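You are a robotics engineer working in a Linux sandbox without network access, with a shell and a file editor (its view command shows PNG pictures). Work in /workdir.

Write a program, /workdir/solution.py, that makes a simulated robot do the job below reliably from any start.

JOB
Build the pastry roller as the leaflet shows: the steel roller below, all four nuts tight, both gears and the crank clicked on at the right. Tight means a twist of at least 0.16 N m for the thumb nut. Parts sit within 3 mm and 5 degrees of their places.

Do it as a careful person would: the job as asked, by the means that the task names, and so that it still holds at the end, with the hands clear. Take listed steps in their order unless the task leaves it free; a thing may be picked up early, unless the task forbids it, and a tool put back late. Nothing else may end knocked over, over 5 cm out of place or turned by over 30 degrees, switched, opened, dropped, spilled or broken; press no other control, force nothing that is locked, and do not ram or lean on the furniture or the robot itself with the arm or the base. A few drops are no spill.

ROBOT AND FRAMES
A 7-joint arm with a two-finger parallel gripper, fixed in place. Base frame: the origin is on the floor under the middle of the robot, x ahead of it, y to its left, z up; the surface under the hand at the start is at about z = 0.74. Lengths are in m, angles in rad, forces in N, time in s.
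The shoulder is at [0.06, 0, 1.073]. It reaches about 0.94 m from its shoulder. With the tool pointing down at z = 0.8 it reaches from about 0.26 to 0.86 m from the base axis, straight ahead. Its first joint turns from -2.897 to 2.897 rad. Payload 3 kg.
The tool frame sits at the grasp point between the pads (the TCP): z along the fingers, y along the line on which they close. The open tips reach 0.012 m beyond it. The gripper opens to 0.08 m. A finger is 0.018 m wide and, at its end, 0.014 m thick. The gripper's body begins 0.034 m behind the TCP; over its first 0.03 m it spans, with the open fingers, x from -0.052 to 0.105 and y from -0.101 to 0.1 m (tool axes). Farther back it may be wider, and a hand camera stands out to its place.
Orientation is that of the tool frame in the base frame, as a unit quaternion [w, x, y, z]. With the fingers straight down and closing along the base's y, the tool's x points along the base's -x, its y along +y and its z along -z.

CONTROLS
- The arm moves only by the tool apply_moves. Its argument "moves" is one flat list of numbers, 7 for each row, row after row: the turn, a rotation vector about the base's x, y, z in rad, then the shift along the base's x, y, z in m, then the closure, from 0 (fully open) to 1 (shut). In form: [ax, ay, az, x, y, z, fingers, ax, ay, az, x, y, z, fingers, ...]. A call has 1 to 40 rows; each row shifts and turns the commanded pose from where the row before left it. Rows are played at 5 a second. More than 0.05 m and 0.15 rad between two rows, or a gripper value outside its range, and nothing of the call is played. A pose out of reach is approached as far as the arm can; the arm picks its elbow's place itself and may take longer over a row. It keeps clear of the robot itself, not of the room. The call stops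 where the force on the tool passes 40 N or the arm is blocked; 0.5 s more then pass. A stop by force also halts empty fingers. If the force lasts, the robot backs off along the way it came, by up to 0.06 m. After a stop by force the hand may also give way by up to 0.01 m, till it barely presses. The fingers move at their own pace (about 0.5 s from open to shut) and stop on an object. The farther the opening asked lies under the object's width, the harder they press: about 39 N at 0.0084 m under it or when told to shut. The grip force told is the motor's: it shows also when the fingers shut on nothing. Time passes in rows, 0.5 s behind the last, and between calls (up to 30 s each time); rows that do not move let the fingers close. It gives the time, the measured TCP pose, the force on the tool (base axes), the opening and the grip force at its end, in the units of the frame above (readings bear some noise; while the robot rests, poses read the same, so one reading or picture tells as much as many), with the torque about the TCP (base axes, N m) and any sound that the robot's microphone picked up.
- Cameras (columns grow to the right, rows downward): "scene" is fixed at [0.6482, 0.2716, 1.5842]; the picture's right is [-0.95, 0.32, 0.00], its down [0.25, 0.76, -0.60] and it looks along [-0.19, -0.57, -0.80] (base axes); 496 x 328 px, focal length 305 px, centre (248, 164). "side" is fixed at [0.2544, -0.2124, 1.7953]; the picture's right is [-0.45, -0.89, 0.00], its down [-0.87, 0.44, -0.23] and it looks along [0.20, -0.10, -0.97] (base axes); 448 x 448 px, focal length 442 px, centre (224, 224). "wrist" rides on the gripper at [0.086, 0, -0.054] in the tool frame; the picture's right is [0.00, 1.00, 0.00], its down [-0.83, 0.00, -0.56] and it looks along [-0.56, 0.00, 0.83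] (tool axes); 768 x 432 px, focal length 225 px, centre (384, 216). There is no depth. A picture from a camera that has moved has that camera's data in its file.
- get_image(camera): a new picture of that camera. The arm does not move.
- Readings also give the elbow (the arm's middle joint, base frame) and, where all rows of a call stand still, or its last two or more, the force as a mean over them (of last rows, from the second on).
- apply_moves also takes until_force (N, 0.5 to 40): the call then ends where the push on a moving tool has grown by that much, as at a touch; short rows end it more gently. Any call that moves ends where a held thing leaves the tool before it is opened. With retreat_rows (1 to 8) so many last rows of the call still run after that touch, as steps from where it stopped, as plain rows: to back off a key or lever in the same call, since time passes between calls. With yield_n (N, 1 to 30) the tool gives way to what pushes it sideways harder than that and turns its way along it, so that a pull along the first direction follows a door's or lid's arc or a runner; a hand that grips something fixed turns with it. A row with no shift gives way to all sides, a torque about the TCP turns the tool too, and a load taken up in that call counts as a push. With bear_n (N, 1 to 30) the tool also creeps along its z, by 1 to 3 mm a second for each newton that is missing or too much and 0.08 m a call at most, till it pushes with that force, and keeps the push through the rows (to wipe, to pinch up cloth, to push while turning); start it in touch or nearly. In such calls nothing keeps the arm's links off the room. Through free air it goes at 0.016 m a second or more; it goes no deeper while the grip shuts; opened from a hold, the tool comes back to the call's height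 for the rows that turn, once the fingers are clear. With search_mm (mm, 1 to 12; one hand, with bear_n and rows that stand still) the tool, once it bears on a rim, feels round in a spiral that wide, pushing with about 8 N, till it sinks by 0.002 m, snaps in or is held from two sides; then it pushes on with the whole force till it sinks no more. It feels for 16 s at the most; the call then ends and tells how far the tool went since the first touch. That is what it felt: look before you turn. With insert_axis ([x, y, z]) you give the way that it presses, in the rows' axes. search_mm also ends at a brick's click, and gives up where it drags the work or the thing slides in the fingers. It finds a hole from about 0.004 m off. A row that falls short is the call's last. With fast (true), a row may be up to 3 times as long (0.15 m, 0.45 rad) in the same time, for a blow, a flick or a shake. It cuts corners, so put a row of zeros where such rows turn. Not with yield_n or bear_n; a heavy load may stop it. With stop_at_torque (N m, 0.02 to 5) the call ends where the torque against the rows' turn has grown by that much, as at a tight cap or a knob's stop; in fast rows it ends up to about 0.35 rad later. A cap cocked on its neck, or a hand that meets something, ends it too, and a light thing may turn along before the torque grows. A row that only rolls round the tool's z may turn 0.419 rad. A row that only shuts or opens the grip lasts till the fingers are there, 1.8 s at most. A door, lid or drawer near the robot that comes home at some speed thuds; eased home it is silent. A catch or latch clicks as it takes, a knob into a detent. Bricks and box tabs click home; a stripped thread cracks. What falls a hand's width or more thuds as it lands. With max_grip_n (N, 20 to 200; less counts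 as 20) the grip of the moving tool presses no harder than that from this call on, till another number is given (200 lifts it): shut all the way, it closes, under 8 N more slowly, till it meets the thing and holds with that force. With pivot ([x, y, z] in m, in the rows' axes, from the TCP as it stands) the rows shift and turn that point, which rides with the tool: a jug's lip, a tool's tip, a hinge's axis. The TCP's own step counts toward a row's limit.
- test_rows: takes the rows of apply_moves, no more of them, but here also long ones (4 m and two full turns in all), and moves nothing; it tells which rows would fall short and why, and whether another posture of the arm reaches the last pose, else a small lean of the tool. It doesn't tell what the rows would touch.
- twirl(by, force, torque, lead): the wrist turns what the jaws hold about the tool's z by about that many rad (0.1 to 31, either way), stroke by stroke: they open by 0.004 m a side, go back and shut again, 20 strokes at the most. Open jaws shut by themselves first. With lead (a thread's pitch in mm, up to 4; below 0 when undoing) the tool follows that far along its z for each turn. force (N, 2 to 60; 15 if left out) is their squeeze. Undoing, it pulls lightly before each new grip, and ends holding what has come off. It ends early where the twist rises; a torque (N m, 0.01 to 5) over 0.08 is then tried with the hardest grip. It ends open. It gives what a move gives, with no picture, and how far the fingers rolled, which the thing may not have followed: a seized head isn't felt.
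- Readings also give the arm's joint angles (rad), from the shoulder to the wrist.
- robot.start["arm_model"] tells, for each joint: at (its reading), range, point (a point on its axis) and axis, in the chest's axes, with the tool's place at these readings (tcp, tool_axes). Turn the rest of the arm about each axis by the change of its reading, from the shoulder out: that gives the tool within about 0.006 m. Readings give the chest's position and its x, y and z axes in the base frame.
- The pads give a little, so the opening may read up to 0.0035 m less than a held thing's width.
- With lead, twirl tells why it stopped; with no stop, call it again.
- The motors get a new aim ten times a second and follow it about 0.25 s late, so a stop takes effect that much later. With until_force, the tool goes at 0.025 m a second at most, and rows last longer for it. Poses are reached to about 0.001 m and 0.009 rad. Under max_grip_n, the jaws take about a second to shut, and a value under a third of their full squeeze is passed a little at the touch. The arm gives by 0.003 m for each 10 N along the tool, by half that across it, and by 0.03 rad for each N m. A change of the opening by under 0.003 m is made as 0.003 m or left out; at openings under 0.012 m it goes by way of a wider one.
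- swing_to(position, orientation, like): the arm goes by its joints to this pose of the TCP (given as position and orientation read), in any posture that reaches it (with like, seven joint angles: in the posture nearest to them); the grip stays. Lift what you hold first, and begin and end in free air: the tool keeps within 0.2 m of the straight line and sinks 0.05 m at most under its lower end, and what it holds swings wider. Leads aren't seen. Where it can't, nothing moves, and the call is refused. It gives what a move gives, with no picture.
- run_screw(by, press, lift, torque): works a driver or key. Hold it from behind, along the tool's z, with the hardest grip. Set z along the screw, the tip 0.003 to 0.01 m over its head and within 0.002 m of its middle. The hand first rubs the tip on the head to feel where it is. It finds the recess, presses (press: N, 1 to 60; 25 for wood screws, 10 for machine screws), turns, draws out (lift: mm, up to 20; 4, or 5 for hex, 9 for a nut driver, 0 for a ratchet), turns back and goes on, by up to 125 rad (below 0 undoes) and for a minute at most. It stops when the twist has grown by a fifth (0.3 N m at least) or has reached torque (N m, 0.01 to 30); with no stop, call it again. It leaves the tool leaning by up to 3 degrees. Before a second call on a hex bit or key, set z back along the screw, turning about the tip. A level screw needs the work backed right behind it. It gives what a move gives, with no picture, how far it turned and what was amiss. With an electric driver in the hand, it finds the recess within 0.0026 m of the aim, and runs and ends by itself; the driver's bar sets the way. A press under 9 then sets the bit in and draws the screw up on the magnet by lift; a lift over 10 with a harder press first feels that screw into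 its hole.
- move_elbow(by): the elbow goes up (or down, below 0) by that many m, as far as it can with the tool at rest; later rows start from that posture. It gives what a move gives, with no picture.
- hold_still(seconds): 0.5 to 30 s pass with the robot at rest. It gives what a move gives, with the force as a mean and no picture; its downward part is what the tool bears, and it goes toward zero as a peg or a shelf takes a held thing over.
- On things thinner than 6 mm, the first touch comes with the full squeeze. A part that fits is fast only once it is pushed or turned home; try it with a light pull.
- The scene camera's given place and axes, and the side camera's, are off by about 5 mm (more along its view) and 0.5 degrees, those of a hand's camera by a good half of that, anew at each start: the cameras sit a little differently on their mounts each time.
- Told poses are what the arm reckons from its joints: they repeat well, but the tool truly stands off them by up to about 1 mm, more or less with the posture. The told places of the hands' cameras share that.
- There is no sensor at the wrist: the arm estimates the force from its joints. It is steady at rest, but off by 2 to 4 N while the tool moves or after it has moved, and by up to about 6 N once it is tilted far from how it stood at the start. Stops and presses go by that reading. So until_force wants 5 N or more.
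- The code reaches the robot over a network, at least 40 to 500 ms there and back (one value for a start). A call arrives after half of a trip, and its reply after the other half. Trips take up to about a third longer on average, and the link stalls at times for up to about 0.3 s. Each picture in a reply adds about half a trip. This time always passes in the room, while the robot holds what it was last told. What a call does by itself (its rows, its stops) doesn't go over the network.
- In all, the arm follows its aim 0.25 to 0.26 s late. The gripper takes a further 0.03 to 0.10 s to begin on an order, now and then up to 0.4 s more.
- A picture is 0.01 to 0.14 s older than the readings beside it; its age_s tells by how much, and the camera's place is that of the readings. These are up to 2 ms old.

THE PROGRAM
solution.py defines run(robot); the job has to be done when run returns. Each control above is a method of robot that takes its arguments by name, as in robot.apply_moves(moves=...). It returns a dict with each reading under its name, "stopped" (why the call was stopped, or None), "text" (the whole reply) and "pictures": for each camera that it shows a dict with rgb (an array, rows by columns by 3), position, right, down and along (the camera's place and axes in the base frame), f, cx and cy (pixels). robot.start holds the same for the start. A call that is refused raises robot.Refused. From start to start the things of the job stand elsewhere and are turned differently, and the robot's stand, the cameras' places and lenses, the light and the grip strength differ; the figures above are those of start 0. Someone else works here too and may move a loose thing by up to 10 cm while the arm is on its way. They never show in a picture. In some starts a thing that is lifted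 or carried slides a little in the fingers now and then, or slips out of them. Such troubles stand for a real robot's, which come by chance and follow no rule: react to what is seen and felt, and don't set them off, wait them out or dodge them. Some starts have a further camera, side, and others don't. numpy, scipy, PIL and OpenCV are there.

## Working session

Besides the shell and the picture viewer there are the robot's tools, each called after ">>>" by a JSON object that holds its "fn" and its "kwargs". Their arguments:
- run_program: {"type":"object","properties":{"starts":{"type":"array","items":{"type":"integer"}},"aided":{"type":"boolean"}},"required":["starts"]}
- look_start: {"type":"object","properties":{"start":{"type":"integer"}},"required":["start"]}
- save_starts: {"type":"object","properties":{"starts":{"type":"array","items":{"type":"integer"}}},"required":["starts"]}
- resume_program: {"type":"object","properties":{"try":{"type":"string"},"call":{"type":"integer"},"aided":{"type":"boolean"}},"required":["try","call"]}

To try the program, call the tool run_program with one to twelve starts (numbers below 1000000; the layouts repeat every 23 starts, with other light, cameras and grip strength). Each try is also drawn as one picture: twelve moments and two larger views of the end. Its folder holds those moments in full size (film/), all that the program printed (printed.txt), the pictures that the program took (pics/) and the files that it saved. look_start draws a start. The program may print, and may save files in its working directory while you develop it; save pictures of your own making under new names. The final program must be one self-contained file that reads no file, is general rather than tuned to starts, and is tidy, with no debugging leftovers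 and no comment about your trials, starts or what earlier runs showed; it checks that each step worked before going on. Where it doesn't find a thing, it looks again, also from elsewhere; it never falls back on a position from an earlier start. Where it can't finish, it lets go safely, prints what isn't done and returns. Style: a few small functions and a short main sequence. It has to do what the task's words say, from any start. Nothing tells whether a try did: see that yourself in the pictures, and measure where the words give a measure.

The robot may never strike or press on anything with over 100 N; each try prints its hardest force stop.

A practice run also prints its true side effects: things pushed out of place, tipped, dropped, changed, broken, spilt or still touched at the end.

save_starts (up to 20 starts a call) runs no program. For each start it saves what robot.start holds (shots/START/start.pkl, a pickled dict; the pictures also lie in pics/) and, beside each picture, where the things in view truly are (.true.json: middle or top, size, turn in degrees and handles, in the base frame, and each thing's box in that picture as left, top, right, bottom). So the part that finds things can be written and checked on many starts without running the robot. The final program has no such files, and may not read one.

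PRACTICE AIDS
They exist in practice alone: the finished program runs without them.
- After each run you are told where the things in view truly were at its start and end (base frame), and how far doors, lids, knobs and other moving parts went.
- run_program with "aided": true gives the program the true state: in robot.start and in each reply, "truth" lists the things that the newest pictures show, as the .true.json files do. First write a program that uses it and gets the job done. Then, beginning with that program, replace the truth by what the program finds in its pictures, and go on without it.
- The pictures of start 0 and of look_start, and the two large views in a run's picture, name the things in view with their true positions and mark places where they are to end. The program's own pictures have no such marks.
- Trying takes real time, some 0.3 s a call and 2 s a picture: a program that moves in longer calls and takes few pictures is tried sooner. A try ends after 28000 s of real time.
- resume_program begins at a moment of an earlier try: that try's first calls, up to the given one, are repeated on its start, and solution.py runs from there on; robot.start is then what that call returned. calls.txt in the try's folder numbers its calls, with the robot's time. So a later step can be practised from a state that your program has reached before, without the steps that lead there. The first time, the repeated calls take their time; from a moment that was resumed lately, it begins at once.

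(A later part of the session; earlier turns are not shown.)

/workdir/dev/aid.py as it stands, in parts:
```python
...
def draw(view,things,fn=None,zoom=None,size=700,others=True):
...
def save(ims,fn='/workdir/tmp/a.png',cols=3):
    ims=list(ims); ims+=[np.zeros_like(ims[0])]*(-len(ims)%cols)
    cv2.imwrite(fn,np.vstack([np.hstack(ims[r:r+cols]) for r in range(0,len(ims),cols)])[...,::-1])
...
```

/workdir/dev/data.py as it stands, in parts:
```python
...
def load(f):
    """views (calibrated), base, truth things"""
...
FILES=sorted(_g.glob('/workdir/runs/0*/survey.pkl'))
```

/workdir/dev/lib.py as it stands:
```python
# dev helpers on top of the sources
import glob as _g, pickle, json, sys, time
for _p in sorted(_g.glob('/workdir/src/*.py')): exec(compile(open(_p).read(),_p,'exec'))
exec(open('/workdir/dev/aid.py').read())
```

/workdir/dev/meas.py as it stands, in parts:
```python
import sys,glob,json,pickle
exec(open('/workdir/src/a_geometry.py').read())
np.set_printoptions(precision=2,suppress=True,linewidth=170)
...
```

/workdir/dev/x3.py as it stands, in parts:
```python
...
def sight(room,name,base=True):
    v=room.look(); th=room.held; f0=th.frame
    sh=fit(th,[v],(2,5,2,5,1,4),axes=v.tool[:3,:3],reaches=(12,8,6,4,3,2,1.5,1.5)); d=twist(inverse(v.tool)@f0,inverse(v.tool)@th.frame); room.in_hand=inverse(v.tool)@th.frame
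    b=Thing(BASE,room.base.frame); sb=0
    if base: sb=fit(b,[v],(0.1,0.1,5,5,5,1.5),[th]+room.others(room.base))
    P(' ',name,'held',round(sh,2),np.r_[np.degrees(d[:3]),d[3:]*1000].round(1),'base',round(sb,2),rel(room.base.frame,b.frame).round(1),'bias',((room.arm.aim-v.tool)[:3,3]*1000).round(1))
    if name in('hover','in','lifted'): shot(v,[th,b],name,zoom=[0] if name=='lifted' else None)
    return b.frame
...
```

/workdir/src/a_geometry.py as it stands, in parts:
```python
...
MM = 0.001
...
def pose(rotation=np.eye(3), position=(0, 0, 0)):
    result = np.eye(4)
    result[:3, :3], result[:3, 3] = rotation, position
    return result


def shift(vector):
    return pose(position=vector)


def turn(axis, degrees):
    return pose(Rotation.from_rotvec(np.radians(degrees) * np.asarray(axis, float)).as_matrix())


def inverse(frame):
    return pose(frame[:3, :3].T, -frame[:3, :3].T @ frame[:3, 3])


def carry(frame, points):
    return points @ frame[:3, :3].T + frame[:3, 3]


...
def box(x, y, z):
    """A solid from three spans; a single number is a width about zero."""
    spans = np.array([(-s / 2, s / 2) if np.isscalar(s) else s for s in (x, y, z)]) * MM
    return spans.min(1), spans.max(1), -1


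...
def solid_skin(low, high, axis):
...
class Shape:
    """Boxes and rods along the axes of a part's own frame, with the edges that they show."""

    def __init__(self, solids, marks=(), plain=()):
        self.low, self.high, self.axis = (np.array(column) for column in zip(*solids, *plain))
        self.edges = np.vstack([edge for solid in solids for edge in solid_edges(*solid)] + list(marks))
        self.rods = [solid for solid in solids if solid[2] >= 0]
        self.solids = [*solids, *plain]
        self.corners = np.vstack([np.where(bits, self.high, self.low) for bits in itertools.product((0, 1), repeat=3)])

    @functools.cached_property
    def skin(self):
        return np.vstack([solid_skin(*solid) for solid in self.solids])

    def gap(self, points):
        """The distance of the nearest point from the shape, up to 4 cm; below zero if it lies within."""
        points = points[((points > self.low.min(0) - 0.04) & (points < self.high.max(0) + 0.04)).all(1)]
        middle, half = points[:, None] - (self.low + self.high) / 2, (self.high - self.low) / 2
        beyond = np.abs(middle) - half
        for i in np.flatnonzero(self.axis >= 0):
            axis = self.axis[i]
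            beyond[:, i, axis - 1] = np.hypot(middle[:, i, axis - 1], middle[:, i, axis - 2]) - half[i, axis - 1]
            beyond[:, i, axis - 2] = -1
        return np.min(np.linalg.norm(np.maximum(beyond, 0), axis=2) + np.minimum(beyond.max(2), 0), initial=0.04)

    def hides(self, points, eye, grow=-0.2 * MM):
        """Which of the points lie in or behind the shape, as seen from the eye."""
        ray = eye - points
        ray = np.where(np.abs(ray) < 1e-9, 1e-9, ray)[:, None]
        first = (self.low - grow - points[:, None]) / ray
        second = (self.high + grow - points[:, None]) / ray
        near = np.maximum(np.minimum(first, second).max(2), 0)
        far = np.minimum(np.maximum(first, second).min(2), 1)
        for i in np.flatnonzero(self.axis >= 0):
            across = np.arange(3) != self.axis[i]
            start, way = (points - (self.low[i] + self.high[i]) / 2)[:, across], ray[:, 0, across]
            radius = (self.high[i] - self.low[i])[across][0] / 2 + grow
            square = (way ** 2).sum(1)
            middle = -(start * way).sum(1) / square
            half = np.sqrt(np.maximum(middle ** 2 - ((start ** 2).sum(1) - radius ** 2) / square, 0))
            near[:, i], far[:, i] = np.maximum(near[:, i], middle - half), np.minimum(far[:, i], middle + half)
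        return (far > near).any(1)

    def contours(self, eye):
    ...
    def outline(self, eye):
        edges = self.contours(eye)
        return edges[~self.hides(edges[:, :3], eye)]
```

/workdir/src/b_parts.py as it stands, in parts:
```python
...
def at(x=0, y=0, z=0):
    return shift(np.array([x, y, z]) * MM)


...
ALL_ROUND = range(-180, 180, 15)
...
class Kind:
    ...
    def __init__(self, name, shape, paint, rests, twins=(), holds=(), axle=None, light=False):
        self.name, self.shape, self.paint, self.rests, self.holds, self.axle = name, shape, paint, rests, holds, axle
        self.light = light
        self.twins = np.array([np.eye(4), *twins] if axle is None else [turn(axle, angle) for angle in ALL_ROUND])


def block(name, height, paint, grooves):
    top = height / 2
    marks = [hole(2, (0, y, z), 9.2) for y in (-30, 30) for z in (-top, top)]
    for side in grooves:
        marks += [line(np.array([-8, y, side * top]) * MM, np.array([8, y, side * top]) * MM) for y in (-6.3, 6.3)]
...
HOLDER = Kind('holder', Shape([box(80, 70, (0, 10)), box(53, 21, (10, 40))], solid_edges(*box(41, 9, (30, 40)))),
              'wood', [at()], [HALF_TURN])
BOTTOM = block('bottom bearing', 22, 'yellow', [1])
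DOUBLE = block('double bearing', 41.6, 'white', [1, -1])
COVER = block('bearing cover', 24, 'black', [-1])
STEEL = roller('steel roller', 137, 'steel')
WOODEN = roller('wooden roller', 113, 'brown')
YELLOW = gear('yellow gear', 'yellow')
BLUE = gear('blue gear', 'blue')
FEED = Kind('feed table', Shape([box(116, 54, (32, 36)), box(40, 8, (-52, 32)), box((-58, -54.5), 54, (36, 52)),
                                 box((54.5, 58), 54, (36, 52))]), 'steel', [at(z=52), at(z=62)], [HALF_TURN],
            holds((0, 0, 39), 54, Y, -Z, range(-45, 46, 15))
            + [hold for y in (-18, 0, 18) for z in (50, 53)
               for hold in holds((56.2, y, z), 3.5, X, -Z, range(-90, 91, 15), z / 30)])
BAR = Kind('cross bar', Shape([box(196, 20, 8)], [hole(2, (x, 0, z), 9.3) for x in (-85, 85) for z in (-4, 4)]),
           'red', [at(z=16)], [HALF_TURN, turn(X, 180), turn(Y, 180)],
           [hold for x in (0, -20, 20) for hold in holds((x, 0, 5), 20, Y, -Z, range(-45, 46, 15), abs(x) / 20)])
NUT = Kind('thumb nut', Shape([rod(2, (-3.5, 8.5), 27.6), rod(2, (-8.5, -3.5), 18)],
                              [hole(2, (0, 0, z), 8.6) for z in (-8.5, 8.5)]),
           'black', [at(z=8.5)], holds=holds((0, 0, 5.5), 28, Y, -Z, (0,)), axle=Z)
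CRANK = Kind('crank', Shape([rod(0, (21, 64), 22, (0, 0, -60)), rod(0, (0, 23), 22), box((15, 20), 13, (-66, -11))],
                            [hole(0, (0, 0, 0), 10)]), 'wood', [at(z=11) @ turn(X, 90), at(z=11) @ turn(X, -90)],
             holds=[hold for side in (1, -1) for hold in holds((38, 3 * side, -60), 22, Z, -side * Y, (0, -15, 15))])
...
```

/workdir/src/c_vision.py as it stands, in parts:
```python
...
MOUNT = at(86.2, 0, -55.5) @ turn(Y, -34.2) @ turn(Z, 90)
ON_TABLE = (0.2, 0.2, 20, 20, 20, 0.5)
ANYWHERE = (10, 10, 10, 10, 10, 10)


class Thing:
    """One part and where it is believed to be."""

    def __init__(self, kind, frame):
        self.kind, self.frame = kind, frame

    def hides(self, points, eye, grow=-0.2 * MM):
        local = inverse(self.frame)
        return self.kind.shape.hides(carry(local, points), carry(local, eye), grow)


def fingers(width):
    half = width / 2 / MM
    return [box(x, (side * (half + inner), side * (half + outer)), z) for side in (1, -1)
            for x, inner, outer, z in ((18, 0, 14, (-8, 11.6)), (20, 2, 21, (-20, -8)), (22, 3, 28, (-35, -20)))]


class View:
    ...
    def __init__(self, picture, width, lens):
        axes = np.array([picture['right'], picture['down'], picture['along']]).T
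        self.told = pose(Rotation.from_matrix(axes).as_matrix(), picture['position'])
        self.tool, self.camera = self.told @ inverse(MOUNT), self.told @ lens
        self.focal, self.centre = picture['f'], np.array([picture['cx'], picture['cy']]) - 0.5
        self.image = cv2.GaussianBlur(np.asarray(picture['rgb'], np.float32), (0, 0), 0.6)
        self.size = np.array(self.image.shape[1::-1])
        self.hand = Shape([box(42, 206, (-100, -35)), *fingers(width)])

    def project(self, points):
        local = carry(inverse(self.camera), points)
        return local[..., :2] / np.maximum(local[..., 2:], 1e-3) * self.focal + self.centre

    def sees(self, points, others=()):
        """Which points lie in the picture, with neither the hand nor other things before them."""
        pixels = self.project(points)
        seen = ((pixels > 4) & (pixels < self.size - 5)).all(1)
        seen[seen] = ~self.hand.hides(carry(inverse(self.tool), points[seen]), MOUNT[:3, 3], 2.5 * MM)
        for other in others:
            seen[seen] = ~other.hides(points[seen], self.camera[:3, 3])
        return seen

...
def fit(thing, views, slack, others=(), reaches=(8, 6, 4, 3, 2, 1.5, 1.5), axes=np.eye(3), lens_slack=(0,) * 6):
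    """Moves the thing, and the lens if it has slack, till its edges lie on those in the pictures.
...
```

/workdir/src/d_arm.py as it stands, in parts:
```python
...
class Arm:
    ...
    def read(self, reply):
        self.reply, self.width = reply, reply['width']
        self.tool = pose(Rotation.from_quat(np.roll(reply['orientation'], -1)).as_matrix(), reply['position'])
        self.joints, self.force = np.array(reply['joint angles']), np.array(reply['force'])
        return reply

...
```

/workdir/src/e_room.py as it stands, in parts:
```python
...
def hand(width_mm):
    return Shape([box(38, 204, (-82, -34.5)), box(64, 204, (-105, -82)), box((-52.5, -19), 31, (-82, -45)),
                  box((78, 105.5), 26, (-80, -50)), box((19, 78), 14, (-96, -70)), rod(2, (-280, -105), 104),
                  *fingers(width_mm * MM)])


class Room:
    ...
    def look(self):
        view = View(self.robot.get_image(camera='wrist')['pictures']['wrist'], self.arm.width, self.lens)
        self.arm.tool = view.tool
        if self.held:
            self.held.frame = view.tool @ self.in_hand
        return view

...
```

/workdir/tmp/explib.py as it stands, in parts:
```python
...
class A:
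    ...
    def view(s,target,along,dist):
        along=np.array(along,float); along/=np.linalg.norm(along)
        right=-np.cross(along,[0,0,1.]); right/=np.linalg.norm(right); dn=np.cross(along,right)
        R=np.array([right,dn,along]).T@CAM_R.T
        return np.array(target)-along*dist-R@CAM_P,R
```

View /workdir/tmp/a.png

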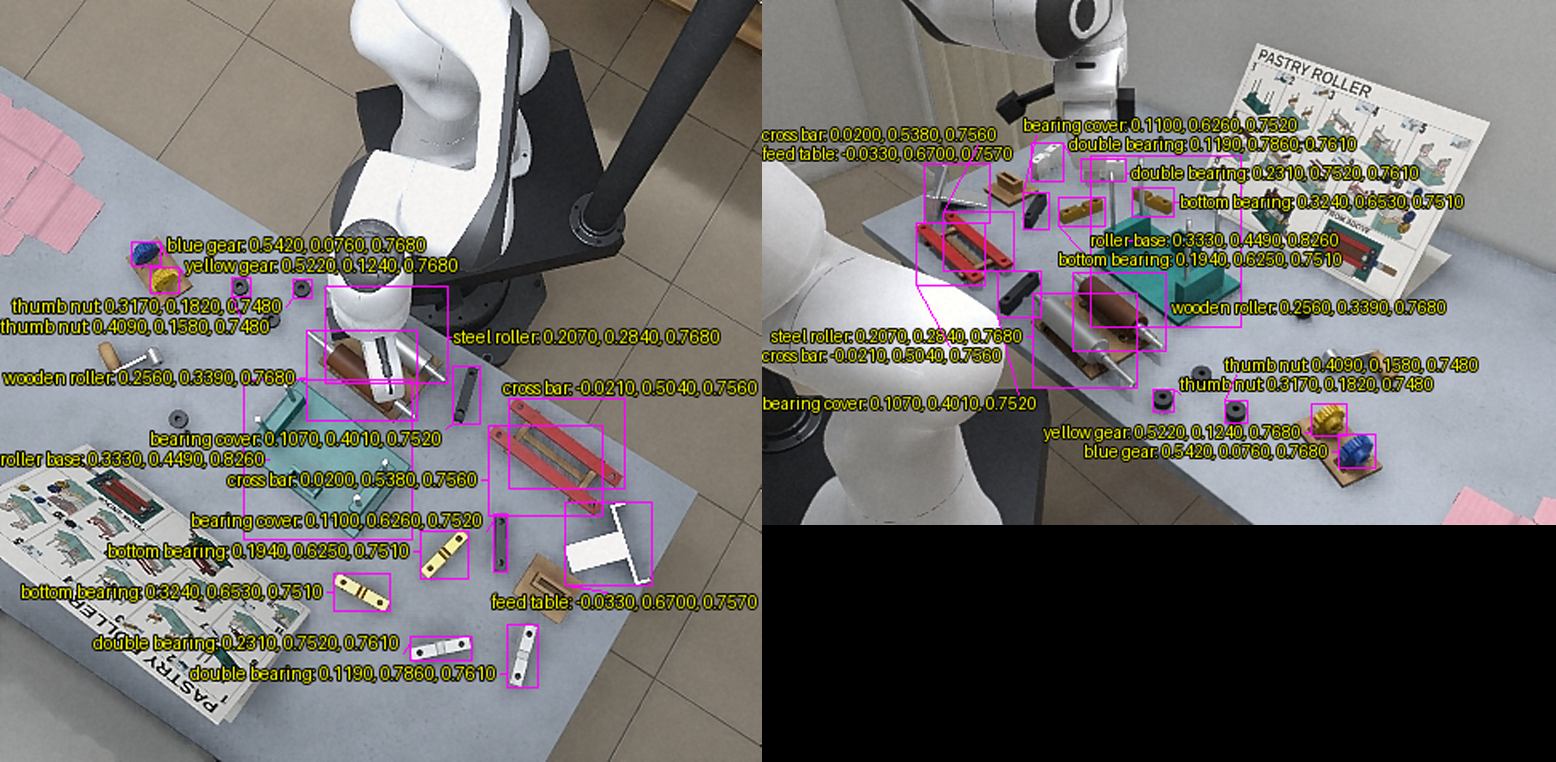

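```bash
cd /workdir; python3 - <<'EOF'
import re
p='src/c_vision.py'; s=open(p).read()
s=s.replace('''    def project(self, points):
''','''    @functools.cached_property
    def edge_distance(self):
        """For each of eight directions, how far each pixel lies from an edge that runs about that way."""
        right, down = (cv2.Sobel(self.image, cv2.CV_32F, *order) for order in ((1, 0), (0, 1)))
        doubled = np.arctan2((2 * right * down).sum(2), (right ** 2 - down ** 2).sum(2))
        edges = cv2.Canny(self.image.astype(np.uint8), 20, 40, L2gradient=True) > 0
        masks = [edges & (np.cos(doubled - way * np.pi / 4) > 0.75) for way in range(8)]
        return np.array([cv2.distanceTransform(np.uint8(~mask), cv2.DIST_L2, 3) for mask in masks])

    @functools.cached_property
    def grey(self):
        """The colour of the table, which gives the tint and the strength of the light."""
        colours = self.image[::4, ::4].reshape(-1, 3)
        plain = colours[(colours.min(1) > 0.85 * colours.max(1)) & (colours.min(1) > 90)]
        return np.percentile(plain, 60, axis=0) if len(plain) else np.full(3, 160.0)

    def painted(self, points, paint):
        """Which of the points show in a paint's colour."""
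        hue, darkest, lightest = PAINTS[paint]
        columns, rows = np.moveaxis(np.clip(self.project(points) + 0.5, 0, self.size - 1).astype(int), -1, 0)
        colours = (self.image[rows, columns] + 1) / self.grey
        value = colours.max(-1)
        return (np.abs(colours / value[..., None] - hue).max(-1) < 0.17) & (value > darkest) & (value < lightest)

    def project(self, points):
''')
s=s.replace('''ANYWHERE = (10, 10, 10, 10, 10, 10)
''','''ANYWHERE = (10, 10, 10, 10, 10, 10)

# A paint: its hue, and the least and the most of its brightness beside that of the table.
PAINTS = {'yellow': ((1, 0.8, 0.3), 0.35, 2), 'red': ((1, 0.4, 0.36), 0.4, 2), 'blue': ((0.52, 0.64, 1), 0.25, 1.2),
          'teal': ((0.58, 1, 0.94), 0.3, 1.3), 'brown': ((1, 0.66, 0.48), 0.25, 1.1), 'wood': ((1, 0.76, 0.5), 0.4, 1.5),
          'black': ((1, 1, 1), 0, 0.58), 'white': ((1, 1, 0.95), 0.42, 2), 'steel': ((1, 1, 0.95), 0.35, 2),
          'cream': ((1, 0.97, 0.88), 0.6, 2)}
''')
s=s.replace('''        self.hand = Shape([box(42, 206, (-100, -35)), *fingers(width)])
''','''        self.hand = width and Shape([box(42, 206, (-100, -35)), *fingers(width)])
''')
s=s.replace('''        seen[seen] = ~self.hand.hides(carry(inverse(self.tool), points[seen]), MOUNT[:3, 3], 2.5 * MM)
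''','''        if self.hand:
            seen[seen] = ~self.hand.hides(carry(inverse(self.tool), points[seen]), MOUNT[:3, 3], 2.5 * MM)
''')
open(p,'w').write(s)
EOF
cat > src/c_vision2.py <<'EOF'


def headings(kind, rest):
    """The turns about the vertical that give a resting part a new look."""
    alike = [angle for angle in (15, 180)
             if np.abs(turn(Z, angle) @ rest - rest @ kind.twins).max((1, 2)).min() < 1e-3]
    return range(0, min(alike + [360]), 10)


def guesses(view, kind, rest, middle, radius, others):
    """Poses in which a part, resting near a place, would show edges much like the picture's: (score, pose)."""
    shape = kind.shape
    blur = max(3 * MM, 0.07 * np.linalg.norm(shape.corners - shape.heart, axis=1).max())
    rest = shift(-carry(rest, shape.heart) * (1, 1, 0)) @ rest
    ticks = np.arange(-radius, radius, 1.3 * blur)
    spots = np.stack(np.meshgrid(ticks, ticks, [0]), -1).reshape(-1, 3)
    spots = middle + spots[np.linalg.norm(spots, axis=1) < radius]
    hearts = spots + carry(rest, shape.heart)
    fine = view.painted(hearts[:, None] + blur * np.array([X, -X, Y, -Y]), kind.paint).any(1)
    fine[fine] = view.sees(hearts[fine], others)
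    spots, found = spots[fine], []
    cells = np.round(spots / 0.12) @ (1, 1000, 0)
    for tile in (spots[cells == cell] for cell in np.unique(cells)):
        reach = 1.5 * blur * view.focal / np.linalg.norm(tile.mean(0) - view.camera[:3, 3])
        for heading in headings(kind, rest):
            frame = shift(tile.mean(0)) @ turn(Z, heading) @ rest
            edges = shape.outline(carry(inverse(frame), view.camera[:3, 3]))
            edges = edges[::len(edges) // 50 + 1]
            normals = view.normals(frame, edges)[1]
            ways = np.round(np.arctan2(normals[:, 1], normals[:, 0]) * 8 / np.pi).astype(int) % 8
            pixels = view.project(carry(frame, edges[:, :3]) + (tile - tile.mean(0))[:, None])
            columns, rows = np.moveaxis(np.clip(pixels + 0.5, 0, view.size - 1).astype(int), -1, 0)
            scores = np.maximum(1 - view.edge_distance[ways, rows, columns] / reach, 0).mean(1)
            found += [(scores[i], shift(tile[i] - tile.mean(0)) @ frame) for i in np.argsort(-scores)[:3]]
    return found


def paint_share(thing, views, others):
    """How much of what shows of the thing's main solid has its paint."""
    shape = thing.kind.shape
    points = solid_skin(*shape.solids[0])
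    points = carry(thing.frame, points[::len(points) // 150 + 1])
    inward = carry(thing.frame, shape.heart) * 0.1 + 0.9 * points
    marks = [view.painted(inward[view.sees(points, [thing, *others])], thing.kind.paint) for view in views]
    return np.concatenate(marks + [[0]]).mean()


def best_views(views, point, others, count):
    """The views that see a point from nearest by and most from above."""
    seeing = [view for view in views if view.sees(point[None], others)[0]]
    sights = [view.camera[:3, 3] - point for view in seeing]
    return [seeing[i] for i in np.argsort([sight @ sight / max(sight[2], MM) for sight in sights])[:count]]


def settle(thing, views, others, slack=ON_TABLE):
    """Fits a thing to the pictures that show it best; tells how well its edges and its paint agree with them."""
    views = best_views(views, carry(thing.frame, thing.kind.shape.heart), others, 3)
    return fit(thing, views, slack, others) * min(1, 1.3 * paint_share(thing, views, others))
EOF
python3 - <<'EOF'
p='/workdir/src/a_geometry.py'; s=open(p).read()
s=s.replace('''        self.solids = [*solids, *plain]
''','''        self.solids, self.heart = [*solids, *plain], (self.low[0] + self.high[0]) / 2
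''')
open(p,'w').write(s)
EOF
cat > tmp/t10.py <<'EOF'
exec(open('/workdir/dev/data.py').read())
def distinct(found,kind,n):
    out=[]
    for sc,f in sorted(found,key=lambda a:-a[0]):
        h=carry(f,kind.shape.heart)
        if sum(np.linalg.norm(h-carry(g,kind.shape.heart))<0.02 for _,g in out)<2: out.append((sc,f))
        if len(out)>=n: break
    return out
for f in FILES[int(sys.argv[1]):int(sys.argv[2])]:
    views,base,things=load(f); print(f)
    sweep=views[-12:][::2]
    for kind in (BOTTOM,DOUBLE,COVER,STEEL,WOODEN,FEED,BAR,NUT,YELLOW,BLUE,CRANK,HOLDER):
        t0=time.time(); found=[]
        for v in sweep:
            m=v.camera[:3,3]+v.camera[:3,2]*(v.camera[2,3]-0.74)/-v.camera[2,2]
            for rest in kind.rests: found+=guesses(v,kind,rest,m,0.22,[base])
        t1=time.time(); c=[]
        for sc,fr in distinct(found,kind,14):
            th=Thing(kind,fr); m=settle(th,views,[base]); 
            d=min([np.linalg.norm(t.frame[:3,3]-th.frame[:3,3]) for t in things if t.kind is kind]+[0.999])
            c.append((round(float(m),2),round(float(sc),2),int(d*1000)))
        print(f'{kind.name:15s} {t1-t0:.1f} {time.time()-t1:.1f}',' '.join(f'{a}/{b}/{d}' for a,b,d in sorted(c,reverse=True)[:9]))
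EOF
export OMP_NUM_THREADS=1; python3 tmp/t10.py 0 2
```

```text
/workdir/runs/008_start0/survey.pkl
bottom bearing  0.4 0.4 0.73/0.48/0 0.72/0.62/0 0.68/0.63/0 0.46/0.51/8 0.14/0.41/39 0.11/0.37/517 0.11/0.37/195 0.11/0.36/21 0.08/0.34/496
double bearing  1.7 0.4 0.85/0.67/0 0.85/0.59/0 0.84/0.59/0 0.84/0.52/0 0.36/0.5/498 0.36/0.49/505 0.29/0.49/483 0.27/0.49/342 0.24/0.49/376
bearing cover   0.5 0.4 0.87/0.73/0 0.87/0.53/0 0.81/0.67/0 0.8/0.57/0 0.17/0.47/255 0.16/0.45/336 0.13/0.47/298 0.08/0.45/599 0.04/0.51/115
steel roller    5.0 0.6 0.35/0.72/6 0.29/0.64/347 0.27/0.68/429 0.25/0.67/8 0.25/0.64/387 0.24/0.69/479 0.23/0.64/432 0.23/0.63/34 0.21/0.67/510
wooden roller   1.6 0.5 0.38/0.57/1 0.32/0.57/1 0.18/0.57/47 0.1/0.59/339 0.07/0.58/341 0.07/0.55/348 0.06/0.57/348 0.06/0.57/243 0.05/0.6/336
feed table      2.2 0.5 0.68/0.77/0 0.41/0.7/10 0.26/0.6/524 0.25/0.65/532 0.25/0.61/542 0.24/0.6/585 0.24/0.6/209 0.23/0.59/221 0.22/0.65/531
cross bar       0.1 0.3 0.67/0.66/9 0.6/0.61/0 0.24/0.6/9 0.2/0.65/6 0.16/0.61/16 0.1/0.5/488 0.09/0.57/17 0.08/0.5/22 0.06/0.51/505
thumb nut       0.2 0.3 0.9/0.79/0 0.85/0.88/0 0.81/0.78/166 0.8/0.78/103 0.79/0.78/103 0.75/0.8/166 0.74/0.73/0 0.73/0.68/0 0.32/0.42/571
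yellow gear     0.6 0.4 0.68/0.57/0 0.68/0.56/0 0.33/0.55/513 0.28/0.46/500 0.25/0.55/522 0.15/0.52/681 0.14/0.45/25 0.12/0.49/697 0.11/0.53/691
blue gear       0.1 0.1 0.08/0.37/19 0.04/0.45/293 0.03/0.47/304 0.03/0.41/392 0.02/0.46/396 0.02/0.36/19
crank           1.5 0.4 0.61/0.67/999 0.61/0.63/999 0.44/0.56/999 0.44/0.55/999 0.22/0.6/999 0.19/0.58/999 0.18/0.58/999 0.05/0.56/999 0.04/0.57/999
holder          0.3 0.4 0.62/0.62/999 0.62/0.6/999 0.04/0.43/999 0.03/0.41/999 0.02/0.47/999 0.02/0.46/999 0.02/0.41/999 0.02/0.4/999 0.01/0.51/999
/workdir/runs/008_start1/survey.pkl
bottom bearing  0.4 0.3 0.85/0.62/0 0.85/0.53/0 0.7/0.58/0 0.7/0.49/0 0.27/0.42/26 0.19/0.39/39 0.18/0.45/236 0.12/0.42/237 0.08/0.36/539
double bearing  1.6 0.4 0.82/0.54/0 0.82/0.47/0 0.8/0.57/0 0.8/0.5/0 0.32/0.44/268 0.25/0.51/192 0.24/0.49/169 0.24/0.44/254 0.23/0.51/175
bearing cover   0.6 0.3 0.86/0.56/0 0.86/0.53/0 0.77/0.66/0 0.49/0.43/8 0.13/0.43/417 0.1/0.44/527 0.05/0.43/344 0.03/0.42/208 0.02/0.45/213
steel roller    4.9 0.5 0.31/0.63/4 0.3/0.64/4 0.27/0.6/428 0.22/0.61/184 0.22/0.6/184 0.22/0.57/392 0.21/0.56/299 0.19/0.57/370 0.18/0.57/159
wooden roller   1.3 0.6 0.36/0.63/2 0.31/0.59/2 0.15/0.57/30 0.13/0.52/34 0.11/0.53/53 0.1/0.6/24 0.1/0.53/60 0.1/0.52/49 0.09/0.54/446
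feed table      2.0 0.4 0.27/0.52/184 0.21/0.51/548 0.2/0.5/527 0.16/0.49/481 0.15/0.54/186 0.15/0.5/292 0.13/0.5/298 0.12/0.51/530 0.11/0.52/492
cross bar       0.1 0.3 0.82/0.63/0 0.82/0.59/0 0.49/0.47/16 0.41/0.45/34 0.37/0.45/36 0.31/0.39/54 0.25/0.4/72 0.19/0.39/9 0.12/0.5/15
thumb nut       0.2 0.3 0.88/0.83/137 0.87/0.8/137 0.87/0.7/0 0.85/0.75/0 0.85/0.68/0 0.84/0.84/0 0.63/0.72/138 0.61/0.71/138 0.35/0.41/461
yellow gear     0.5 0.3 0.71/0.51/0 0.31/0.59/537 0.27/0.5/526 0.25/0.53/7 0.24/0.53/773 0.22/0.65/545 0.21/0.51/521 0.21/0.46/551 0.19/0.49/758
blue gear       0.1 0.1 0.44/0.67/0 0.42/0.56/0 0.15/0.41/16 0.04/0.41/19
crank           1.4 0.4 0.61/0.66/999 0.61/0.64/999 0.28/0.61/999 0.23/0.57/999 0.2/0.62/999 0.18/0.63/999 0.17/0.62/999 0.16/0.58/999 0.13/0.61/999
holder          0.2 0.4 0.36/0.51/999 0.28/0.5/999 0.25/0.56/999 0.24/0.49/999 0.17/0.48/999 0.16/0.38/999 0.15/0.37/999 0.14/0.38/999 0.13/0.38/999
```

```bash
cd /workdir; cat > tmp/t11.py <<'EOF'
exec(open('/workdir/dev/data.py').read())
views,base,things=load(FILES[0]); ims=[]
for th in things:
    if th.kind in (STEEL,WOODEN,BLUE):
        vs=best_views(views,th.frame[:3,3],[base],3)
        print(th.kind.name,th.share,[round(fit(Thing(th.kind,th.frame),[v],ON_TABLE,[base]),2) for v in vs],paint_share(th,vs,[base]),[v.grey for v in vs])
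        ims+=[draw(v,[th],size=520) for v in vs]
save(ims)
EOF
python3 tmp/t11.py
```

```text
steel roller 0.60310976750061 [np.float64(0.49), np.float64(0.74), np.float64(0.47)] 0.9319371727748691 [array([158.11, 159.02, 155.51], dtype=float32), array([154.14, 154.87, 151.13], dtype=float32), array([164.35, 165.  , 160.68], dtype=float32)]
wooden roller 0.6551526981355854 [np.float64(0.75), np.float64(0.75), np.float64(0.64)] 0.9032258064516129 [array([155.76, 156.5 , 152.64], dtype=float32), array([158.11, 159.02, 155.51], dtype=float32), array([158.81, 159.57, 154.93], dtype=float32)]
blue gear 0.765616424334874 [np.float64(0.89), np.float64(0.84), np.float64(0.76)] 0.6569767441860465 [array([162.92, 164.09, 159.7 ], dtype=float32), array([153.55, 154.03, 150.28], dtype=float32), array([176.01, 176.72, 171.72], dtype=float32)]
```

View /workdir/tmp/a.png

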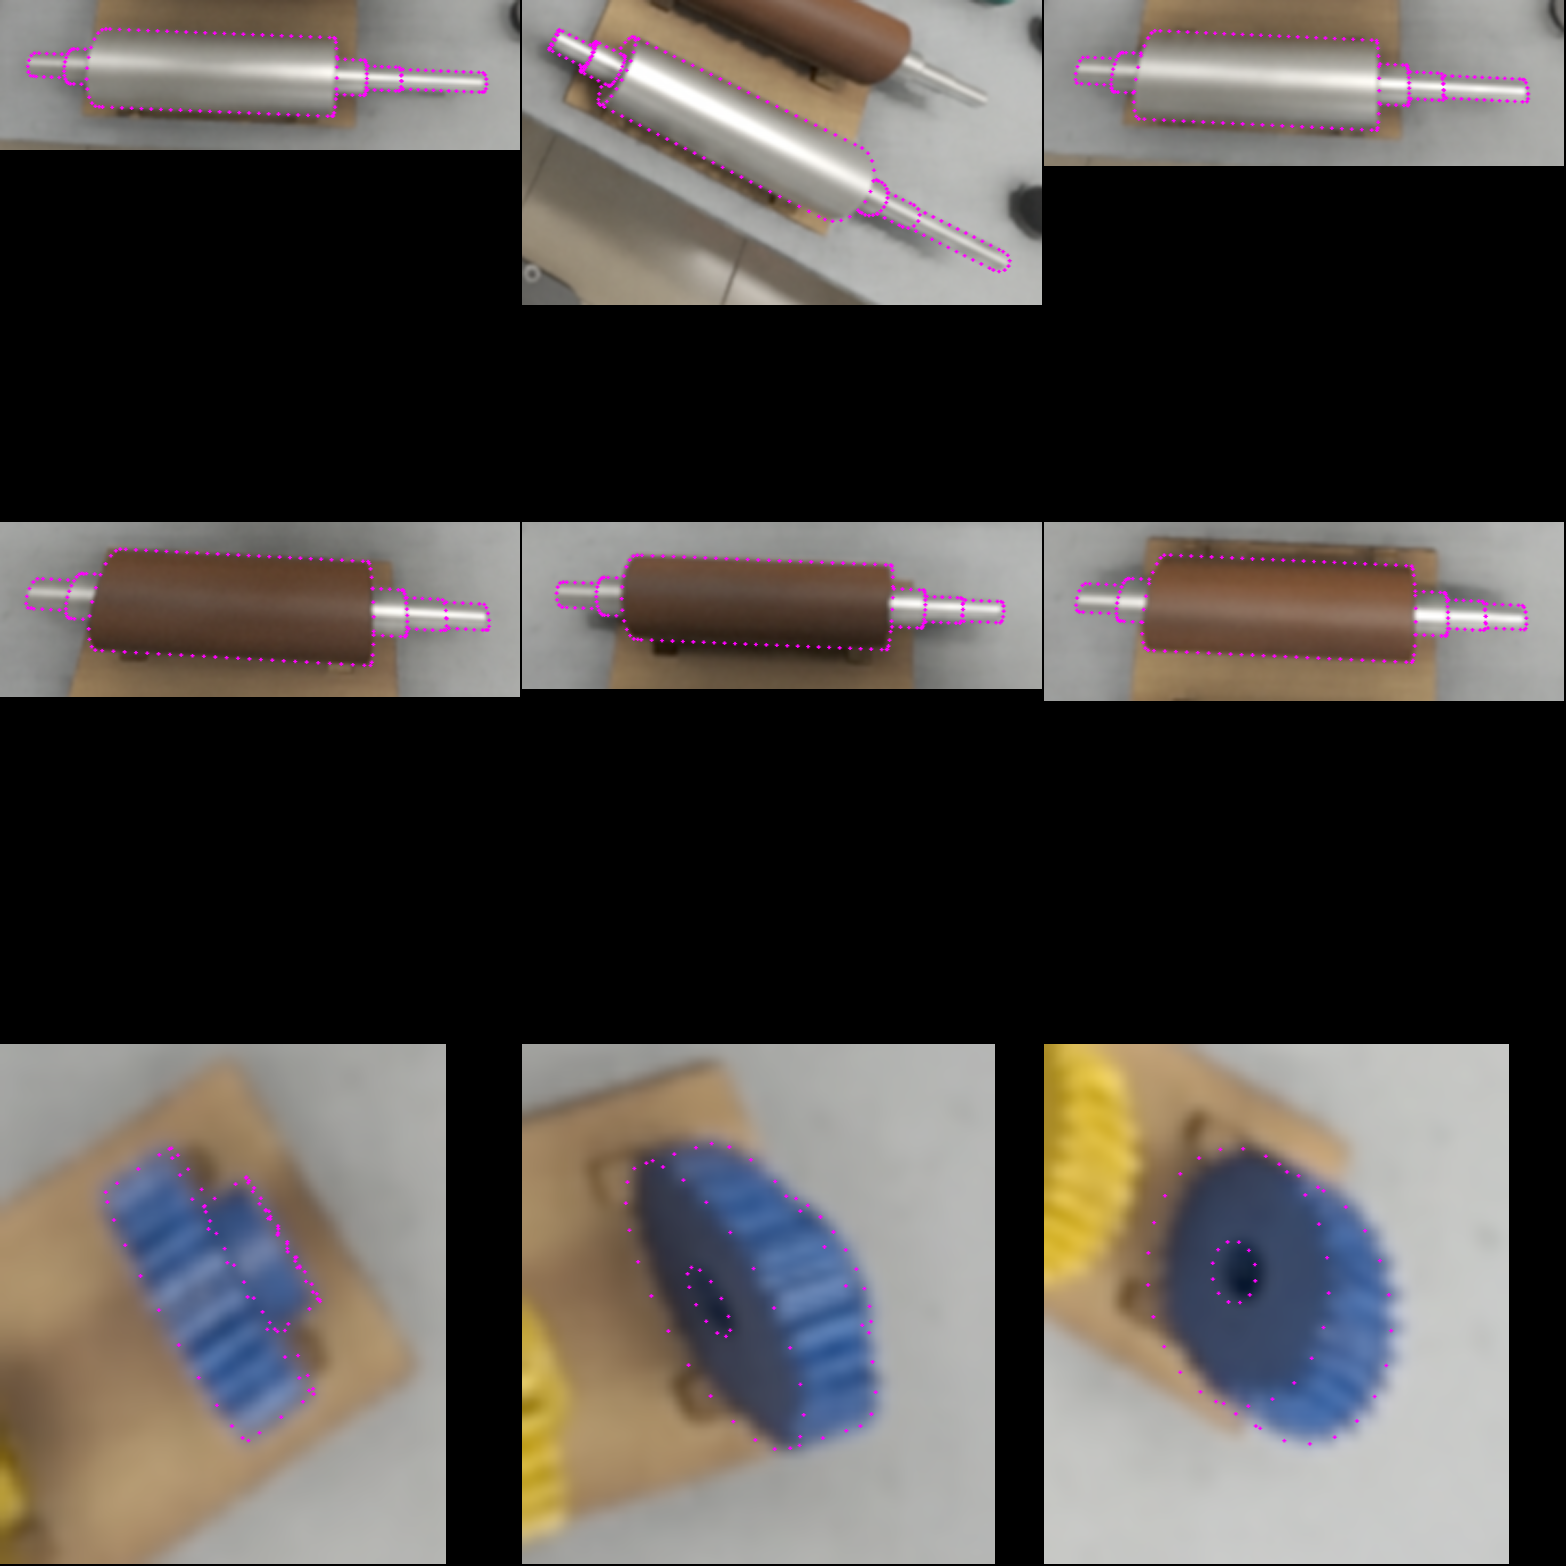

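```bash
cd /workdir; cat > src/c_vision2.py <<'EOF'


# ---------------------------------------------------------------- finding things

SURE = 0.42


@functools.lru_cache(4000)
def rough_outline(shape, eye):
    edges = shape.outline(np.array(eye))
    return edges[::len(edges) // 60 + 1]


def disc(radius, spacing):
    ticks = np.arange(-(radius // spacing), radius // spacing + 1) * spacing
    spots = np.stack(np.meshgrid(ticks, ticks, [0]), -1).reshape(-1, 3)
    return spots[np.linalg.norm(spots, axis=1) <= radius]


def likeness(view, shape, frame, shifts, blur):
    """For each shift of a pose, how near the shape's edges come to edges of the picture that run the same way."""
    eye = carry(inverse(frame), view.camera[:3, 3])
    edges = rough_outline(shape, tuple(np.round(eye / 0.06) * 0.06 + MM))
    normals = view.normals(frame, edges)[1]
    ways = np.round(np.arctan2(normals[:, 1], normals[:, 0]) * 8 / np.pi).astype(int) % 8
    columns, rows = view.pixels(carry(frame, edges[:, :3]) + shifts[:, None])
    reach = max(1.5 * blur * view.focal / np.linalg.norm(eye), 2)
    return np.maximum(1 - view.edge_distance[ways, rows, columns] / reach, 0).mean(1)


def scan(view, shape, frame, spots, headings, blur):
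    """The best poses from turning a shape about its heart and putting that over the spots, as (likeness, pose)."""
    middle, found = spots.mean(0), []
    centred = shift(-carry(frame, shape.heart) * (1, 1, 0)) @ frame
    for heading in headings:
        turned = shift(middle) @ turn(Z, heading) @ centred
        scores = likeness(view, shape, turned, spots - middle, blur)
        found += [(scores[i], shift(spots[i] - middle) @ turned) for i in np.argsort(-scores)[:3]]
    return found


def guesses(view, kind, rest, middle, radius, others):
    """Poses near a place, at its height, in which a resting part would look much like what the picture shows."""
    shape, rest = kind.shape, shift(middle * Z) @ rest
    blur = max(3 * MM, 0.07 * np.linalg.norm(shape.corners - shape.heart, axis=1).max())
    hearts = middle * (1, 1, 0) + disc(radius, 1.3 * blur) + carry(rest, shape.heart) * Z
    hearts = hearts[view.painted(hearts[:, None] + blur * np.array([X, -X, Y, -Y]), kind.paint).any(1)]
    spots = hearts[view.sees(hearts, others)] * (1, 1, 0)
    period = min([angle for angle in (15, 180) if kind.alike(turn(Z, angle) @ rest, rest)] + [360])
    cells = np.round(spots / 0.12) @ (1, 1000, 0)
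    rough = [guess for cell in np.unique(cells)
             for guess in scan(view, shape, rest, spots[cells == cell], range(0, period, 10), blur)]
    fine = []
    for _, frame in strongest(rough, shape, 4, 2 * blur):
        spots = carry(frame, shape.heart) * (1, 1, 0) + disc(1.5 * blur, 0.3 * blur)
        for way in range(0, period, 180):
            fine.append(max(scan(view, shape, frame, spots, way + np.arange(-6, 7, 2), 0.4 * blur), key=score))
    return fine


def score(entry):
    return entry[0]


def strongest(scored, shape, count, spacing):
    """The best of the scored poses, no two of them nearly the same."""
    kept, corners = [], []
    for entry in sorted(scored, key=score, reverse=True):
        here = carry(entry[1], np.array([shape.heart, shape.corners[0]]))
        if len(kept) < count and all(np.abs(here - there).max() > spacing for there in corners):
            kept.append(entry)
            corners.append(here)
    return kept


def paint_share(thing, views, others):
    """How much of what shows of the thing's main solid has its paint."""
    points = solid_skin(*thing.kind.shape.solids[0])
    points = carry(thing.frame, points[::len(points) // 150 + 1])
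    inward = 0.1 * thing.heart + 0.9 * points
    marks = [view.painted(inward[view.sees(points, [thing, *others])], thing.kind.paint) for view in views]
    return np.concatenate(marks + [[0]]).mean()


def best_views(views, point, others, count):
    """The views that see a point from nearest by and most from above."""
    seeing = [view for view in views if view.sees(point[None], others)[0]]
    sights = [view.camera[:3, 3] - point for view in seeing]
    return [seeing[i] for i in np.argsort([sight @ sight / max(sight[2], MM) for sight in sights])[:count]]


def settle(thing, views, others, slack=ON_TABLE):
    """Fits a thing to the pictures that show it best; tells how well its edges and its paint agree with them."""
    views = best_views(views, thing.heart, others, 3)
    share = fit(thing, views, slack, others, reaches=(5, 4, 3, 2, 1.5, 1.5))
    return share * min(1, 1.5 * paint_share(thing, views, others))


def candidates(kind, rests, places, views, others):
    """Things of a kind that the views may show at the places (view, middle, radius), with their merits."""
    scored = [guess for view, middle, radius in places for rest in rests
              for guess in guesses(view, kind, rest, middle, radius, others)]
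    things = [Thing(kind, frame) for _, frame in strongest(scored, kind.shape, 10 + 2 * len(rests), 3 * MM)]
    return [(settle(thing, views, others), thing) for thing in things]
EOF
python3 - <<'EOF'
p='/workdir/src/c_vision.py'; s=open(p).read()
s=s.replace('''        columns, rows = np.moveaxis(np.clip(self.project(points) + 0.5, 0, self.size - 1).astype(int), -1, 0)
''','''        columns, rows = self.pixels(points)
''')
s=s.replace('''    def sees(self, points''','''    def pixels(self, points):
        return np.moveaxis(np.clip(self.project(points) + 0.5, 0, self.size - 1).astype(int), -1, 0)

    def sees(self, points''')
s=s.replace('''    def hides(self, points, eye, grow=-0.2 * MM):
        local''','''    @property
    def heart(self):
        return carry(self.frame, self.kind.shape.heart)

    def hides(self, points, eye, grow=-0.2 * MM):
        local''')
s=s.replace("'blue': ((0.52, 0.64, 1), 0.25, 1.2)","'blue': ((0.56, 0.68, 1), 0.25, 1.3)")
open(p,'w').write(s)
p='/workdir/src/b_parts.py'; s=open(p).read()
s=s.replace('''for angle in ALL_ROUND])

''','''for angle in ALL_ROUND])

    def alike(self, first, second):
        """Whether the part looks the same when turned as in either pose."""
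        return np.abs((first @ self.twins - second)[:, :3, :3]).max((1, 2)).min() < 0.01

''',1)
open(p,'w').write(s)
EOF
cat > tmp/t10.py <<'EOF'
exec(open('/workdir/dev/data.py').read())
FEED.rests.append(at(z=17)@turn(X,74.7))
N={BOTTOM:2,DOUBLE:2,COVER:2,BAR:2,NUT:4}
for f in FILES[int(sys.argv[1]):int(sys.argv[2])]:
    views,base,things=load(f); print(f[-24:-11],end=': ')
    sweep=views[-12:]
    places=[(v,v.camera[:3,3]+v.camera[:3,2]*(v.camera[2,3]-0.74)/-v.camera[2,2],0.17) for v in sweep]
    t0=time.time()
    for kind in (BOTTOM,DOUBLE,COVER,STEEL,WOODEN,FEED,BAR,NUT,YELLOW,BLUE,CRANK,HOLDER):
        c=sorted(candidates(kind,kind.rests,places,views,[base]),key=score,reverse=True)
        keep=[]; flip=0
        for m,th in c:
            same=[k for _,k in keep if np.linalg.norm(k.heart-th.heart)<0.012]
            if not same: keep.append((m,th))
            elif kind.axle is X and same[0] is keep[0][1] and same[0].frame[:3,0]@th.frame[:3,0]<0: flip=max(flip,m)
        n=N.get(kind,1); bad=''
        for t in things:
            if t.kind is kind:
                d,k=min([(np.linalg.norm(t.heart-k.heart),k) for _,k in keep[:n]]+[(1,t)],key=score)
                if d>0.002 or (kind.axle is X and k.frame[:3,0]@t.frame[:3,0]<0): bad+=f'!{d*1000:.0f}'
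        print(kind.name[:6],'/'.join(f'{m*100:.0f}' for m,_ in keep[n-1:n+1])+(f'f{flip*100:.0f}' if flip else '')+bad,end='  ')
    print(f'{time.time()-t0:.0f}s')
EOF
export OMP_NUM_THREADS=1; python3 tmp/t10.py 0 5 > tmp/o1 & python3 tmp/t10.py 5 10 > tmp/o2; wait; cat tmp/o1 tmp/o2
```

```text
ns/008_start0: bottom 79/17  double 84/35  bearin 81/13  steel  61/32f47  wooden 69/10f61  feed t 68/34  cross  70/35  thumb  74/34  yellow 68/27  blue g 60/6f32  crank 61/39  holder 64/32  18s
ns/008_start1: bottom 81/9  double 80/51  bearin 77/13  steel  68/38f55  wooden 70/14f62  feed t 37/33!362  cross  86/38  thumb  74/40  yellow 71/33  blue g 45/10f38  crank 61/40  holder 28/28  16s
s/017_start10: bottom 76/29  double 91/43  bearin 86/8  steel  76/44f62  wooden 80/17f69  feed t 81/41  cross  67/25  thumb  88/43  yellow 69/44f36  blue g 56/14f35  crank 38/20  holder 39/36  15s
s/017_start12: bottom 74/27  double 93/43  bearin 92/12  steel  82/42f68  wooden 87/26f77  feed t 79/36  cross  94/19  thumb  82/37  yellow 74/23  blue g 61/15f32  crank 75/47  holder 80/47  17s
s/017_start14: bottom 74/16  double 88/44  bearin 89/26  steel  78/36f70  wooden 80/29f71  feed t 40/36!52  cross  79/45  thumb  87/36  yellow 83/40f56  blue g 62/12f36  crank 72/43  holder 74/42  17s
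s/017_start16: bottom 76/12  double 86/36  bearin 92/15  steel  73/40f64  wooden 82/25f75  feed t 72/31  cross  72/35  thumb  82/36  yellow 75/38  blue g 84/14f52  crank 73/39  holder 27/24  17s
ns/017_start2: bottom 78/15  double 89/42  bearin 38/10!212  steel  69/40f64  wooden 86/41f75  feed t 38/36!45  cross  88/21  thumb  81/39  yellow 77/14  blue g 53/3f27  crank 71/42  holder 78/36  16s
ns/017_start4: bottom 47/18  double 84/37  bearin 91/18  steel  55/41f48  wooden 71/23f65  feed t 77/35  cross  90/41  thumb  78/26  yellow 71/31  blue g 73/10f47  crank 67/34  holder 58/35  18s
ns/017_start5: bottom 77/26  double 91/45  bearin 98/24  steel  83/38f72  wooden 81/26f75  feed t 31/30!500  cross  84/59  thumb  84/42  yellow 82/48f57  blue g 68/22f49  crank 76/41  holder 80/35  17s
ns/017_start9: bottom 87/22  double 83/51  bearin 95/13  steel  68/37f61  wooden 81/30f72  feed t 73/46!41  cross  45/43!9  thumb  77/35  yellow 74/44  blue g 68/4f38  crank 71/40  holder 74/47  18s
```

```bash
cd /workdir; cat > tmp/t11.py <<'EOF'
exec(open('/workdir/dev/data.py').read())
ims=[]
for i in (1,6,4,9):
    views,base,things=load(FILES[i])
    th=[t for t in things if t.kind is FEED][0]; c=np.array(th.truth['centre']); print(th.truth)
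    for v in best_views(views,c,[base],3):
        p=v.project(c[None])[0]; r=int(0.12*v.focal/np.linalg.norm(v.camera[:3,3]-c))
        im=cv2.getRectSubPix(np.clip(v.image,0,255).astype(np.uint8),(2*r,2*r),tuple(map(float,p))); ims.append(cv2.resize(im,(390,390),interpolation=cv2.INTER_CUBIC)[::-1,::-1])
save(ims,cols=3)
EOF
python3 tmp/t11.py | cut -c1-200
```

```text
{'name': 'feed table', 'centre': [0.209, 0.867, 0.762], 'size': [0.116, 0.054, 0.104], 'yaw': -137.0, 'tilt': 81, 'foot_top_z': [0.727, 0.797]}
{'name': 'feed table', 'centre': [0.396, 0.558, 0.77], 'size': [0.116, 0.054, 0.104], 'yaw': 69.0, 'tilt': 57, 'foot_top_z': [0.719, 0.821]}
{'name': 'feed table', 'centre': [0.275, 0.779, 0.766], 'size': [0.116, 0.054, 0.104], 'yaw': -81.0, 'tilt': 68, 'foot_top_z': [0.71, 0.823]}
{'name': 'feed table', 'centre': [-0.033, 0.67, 0.757], 'size': [0.116, 0.054, 0.104], 'yaw': -87.0, 'tilt': 74, 'foot_top_z': [0.717, 0.798]}
```

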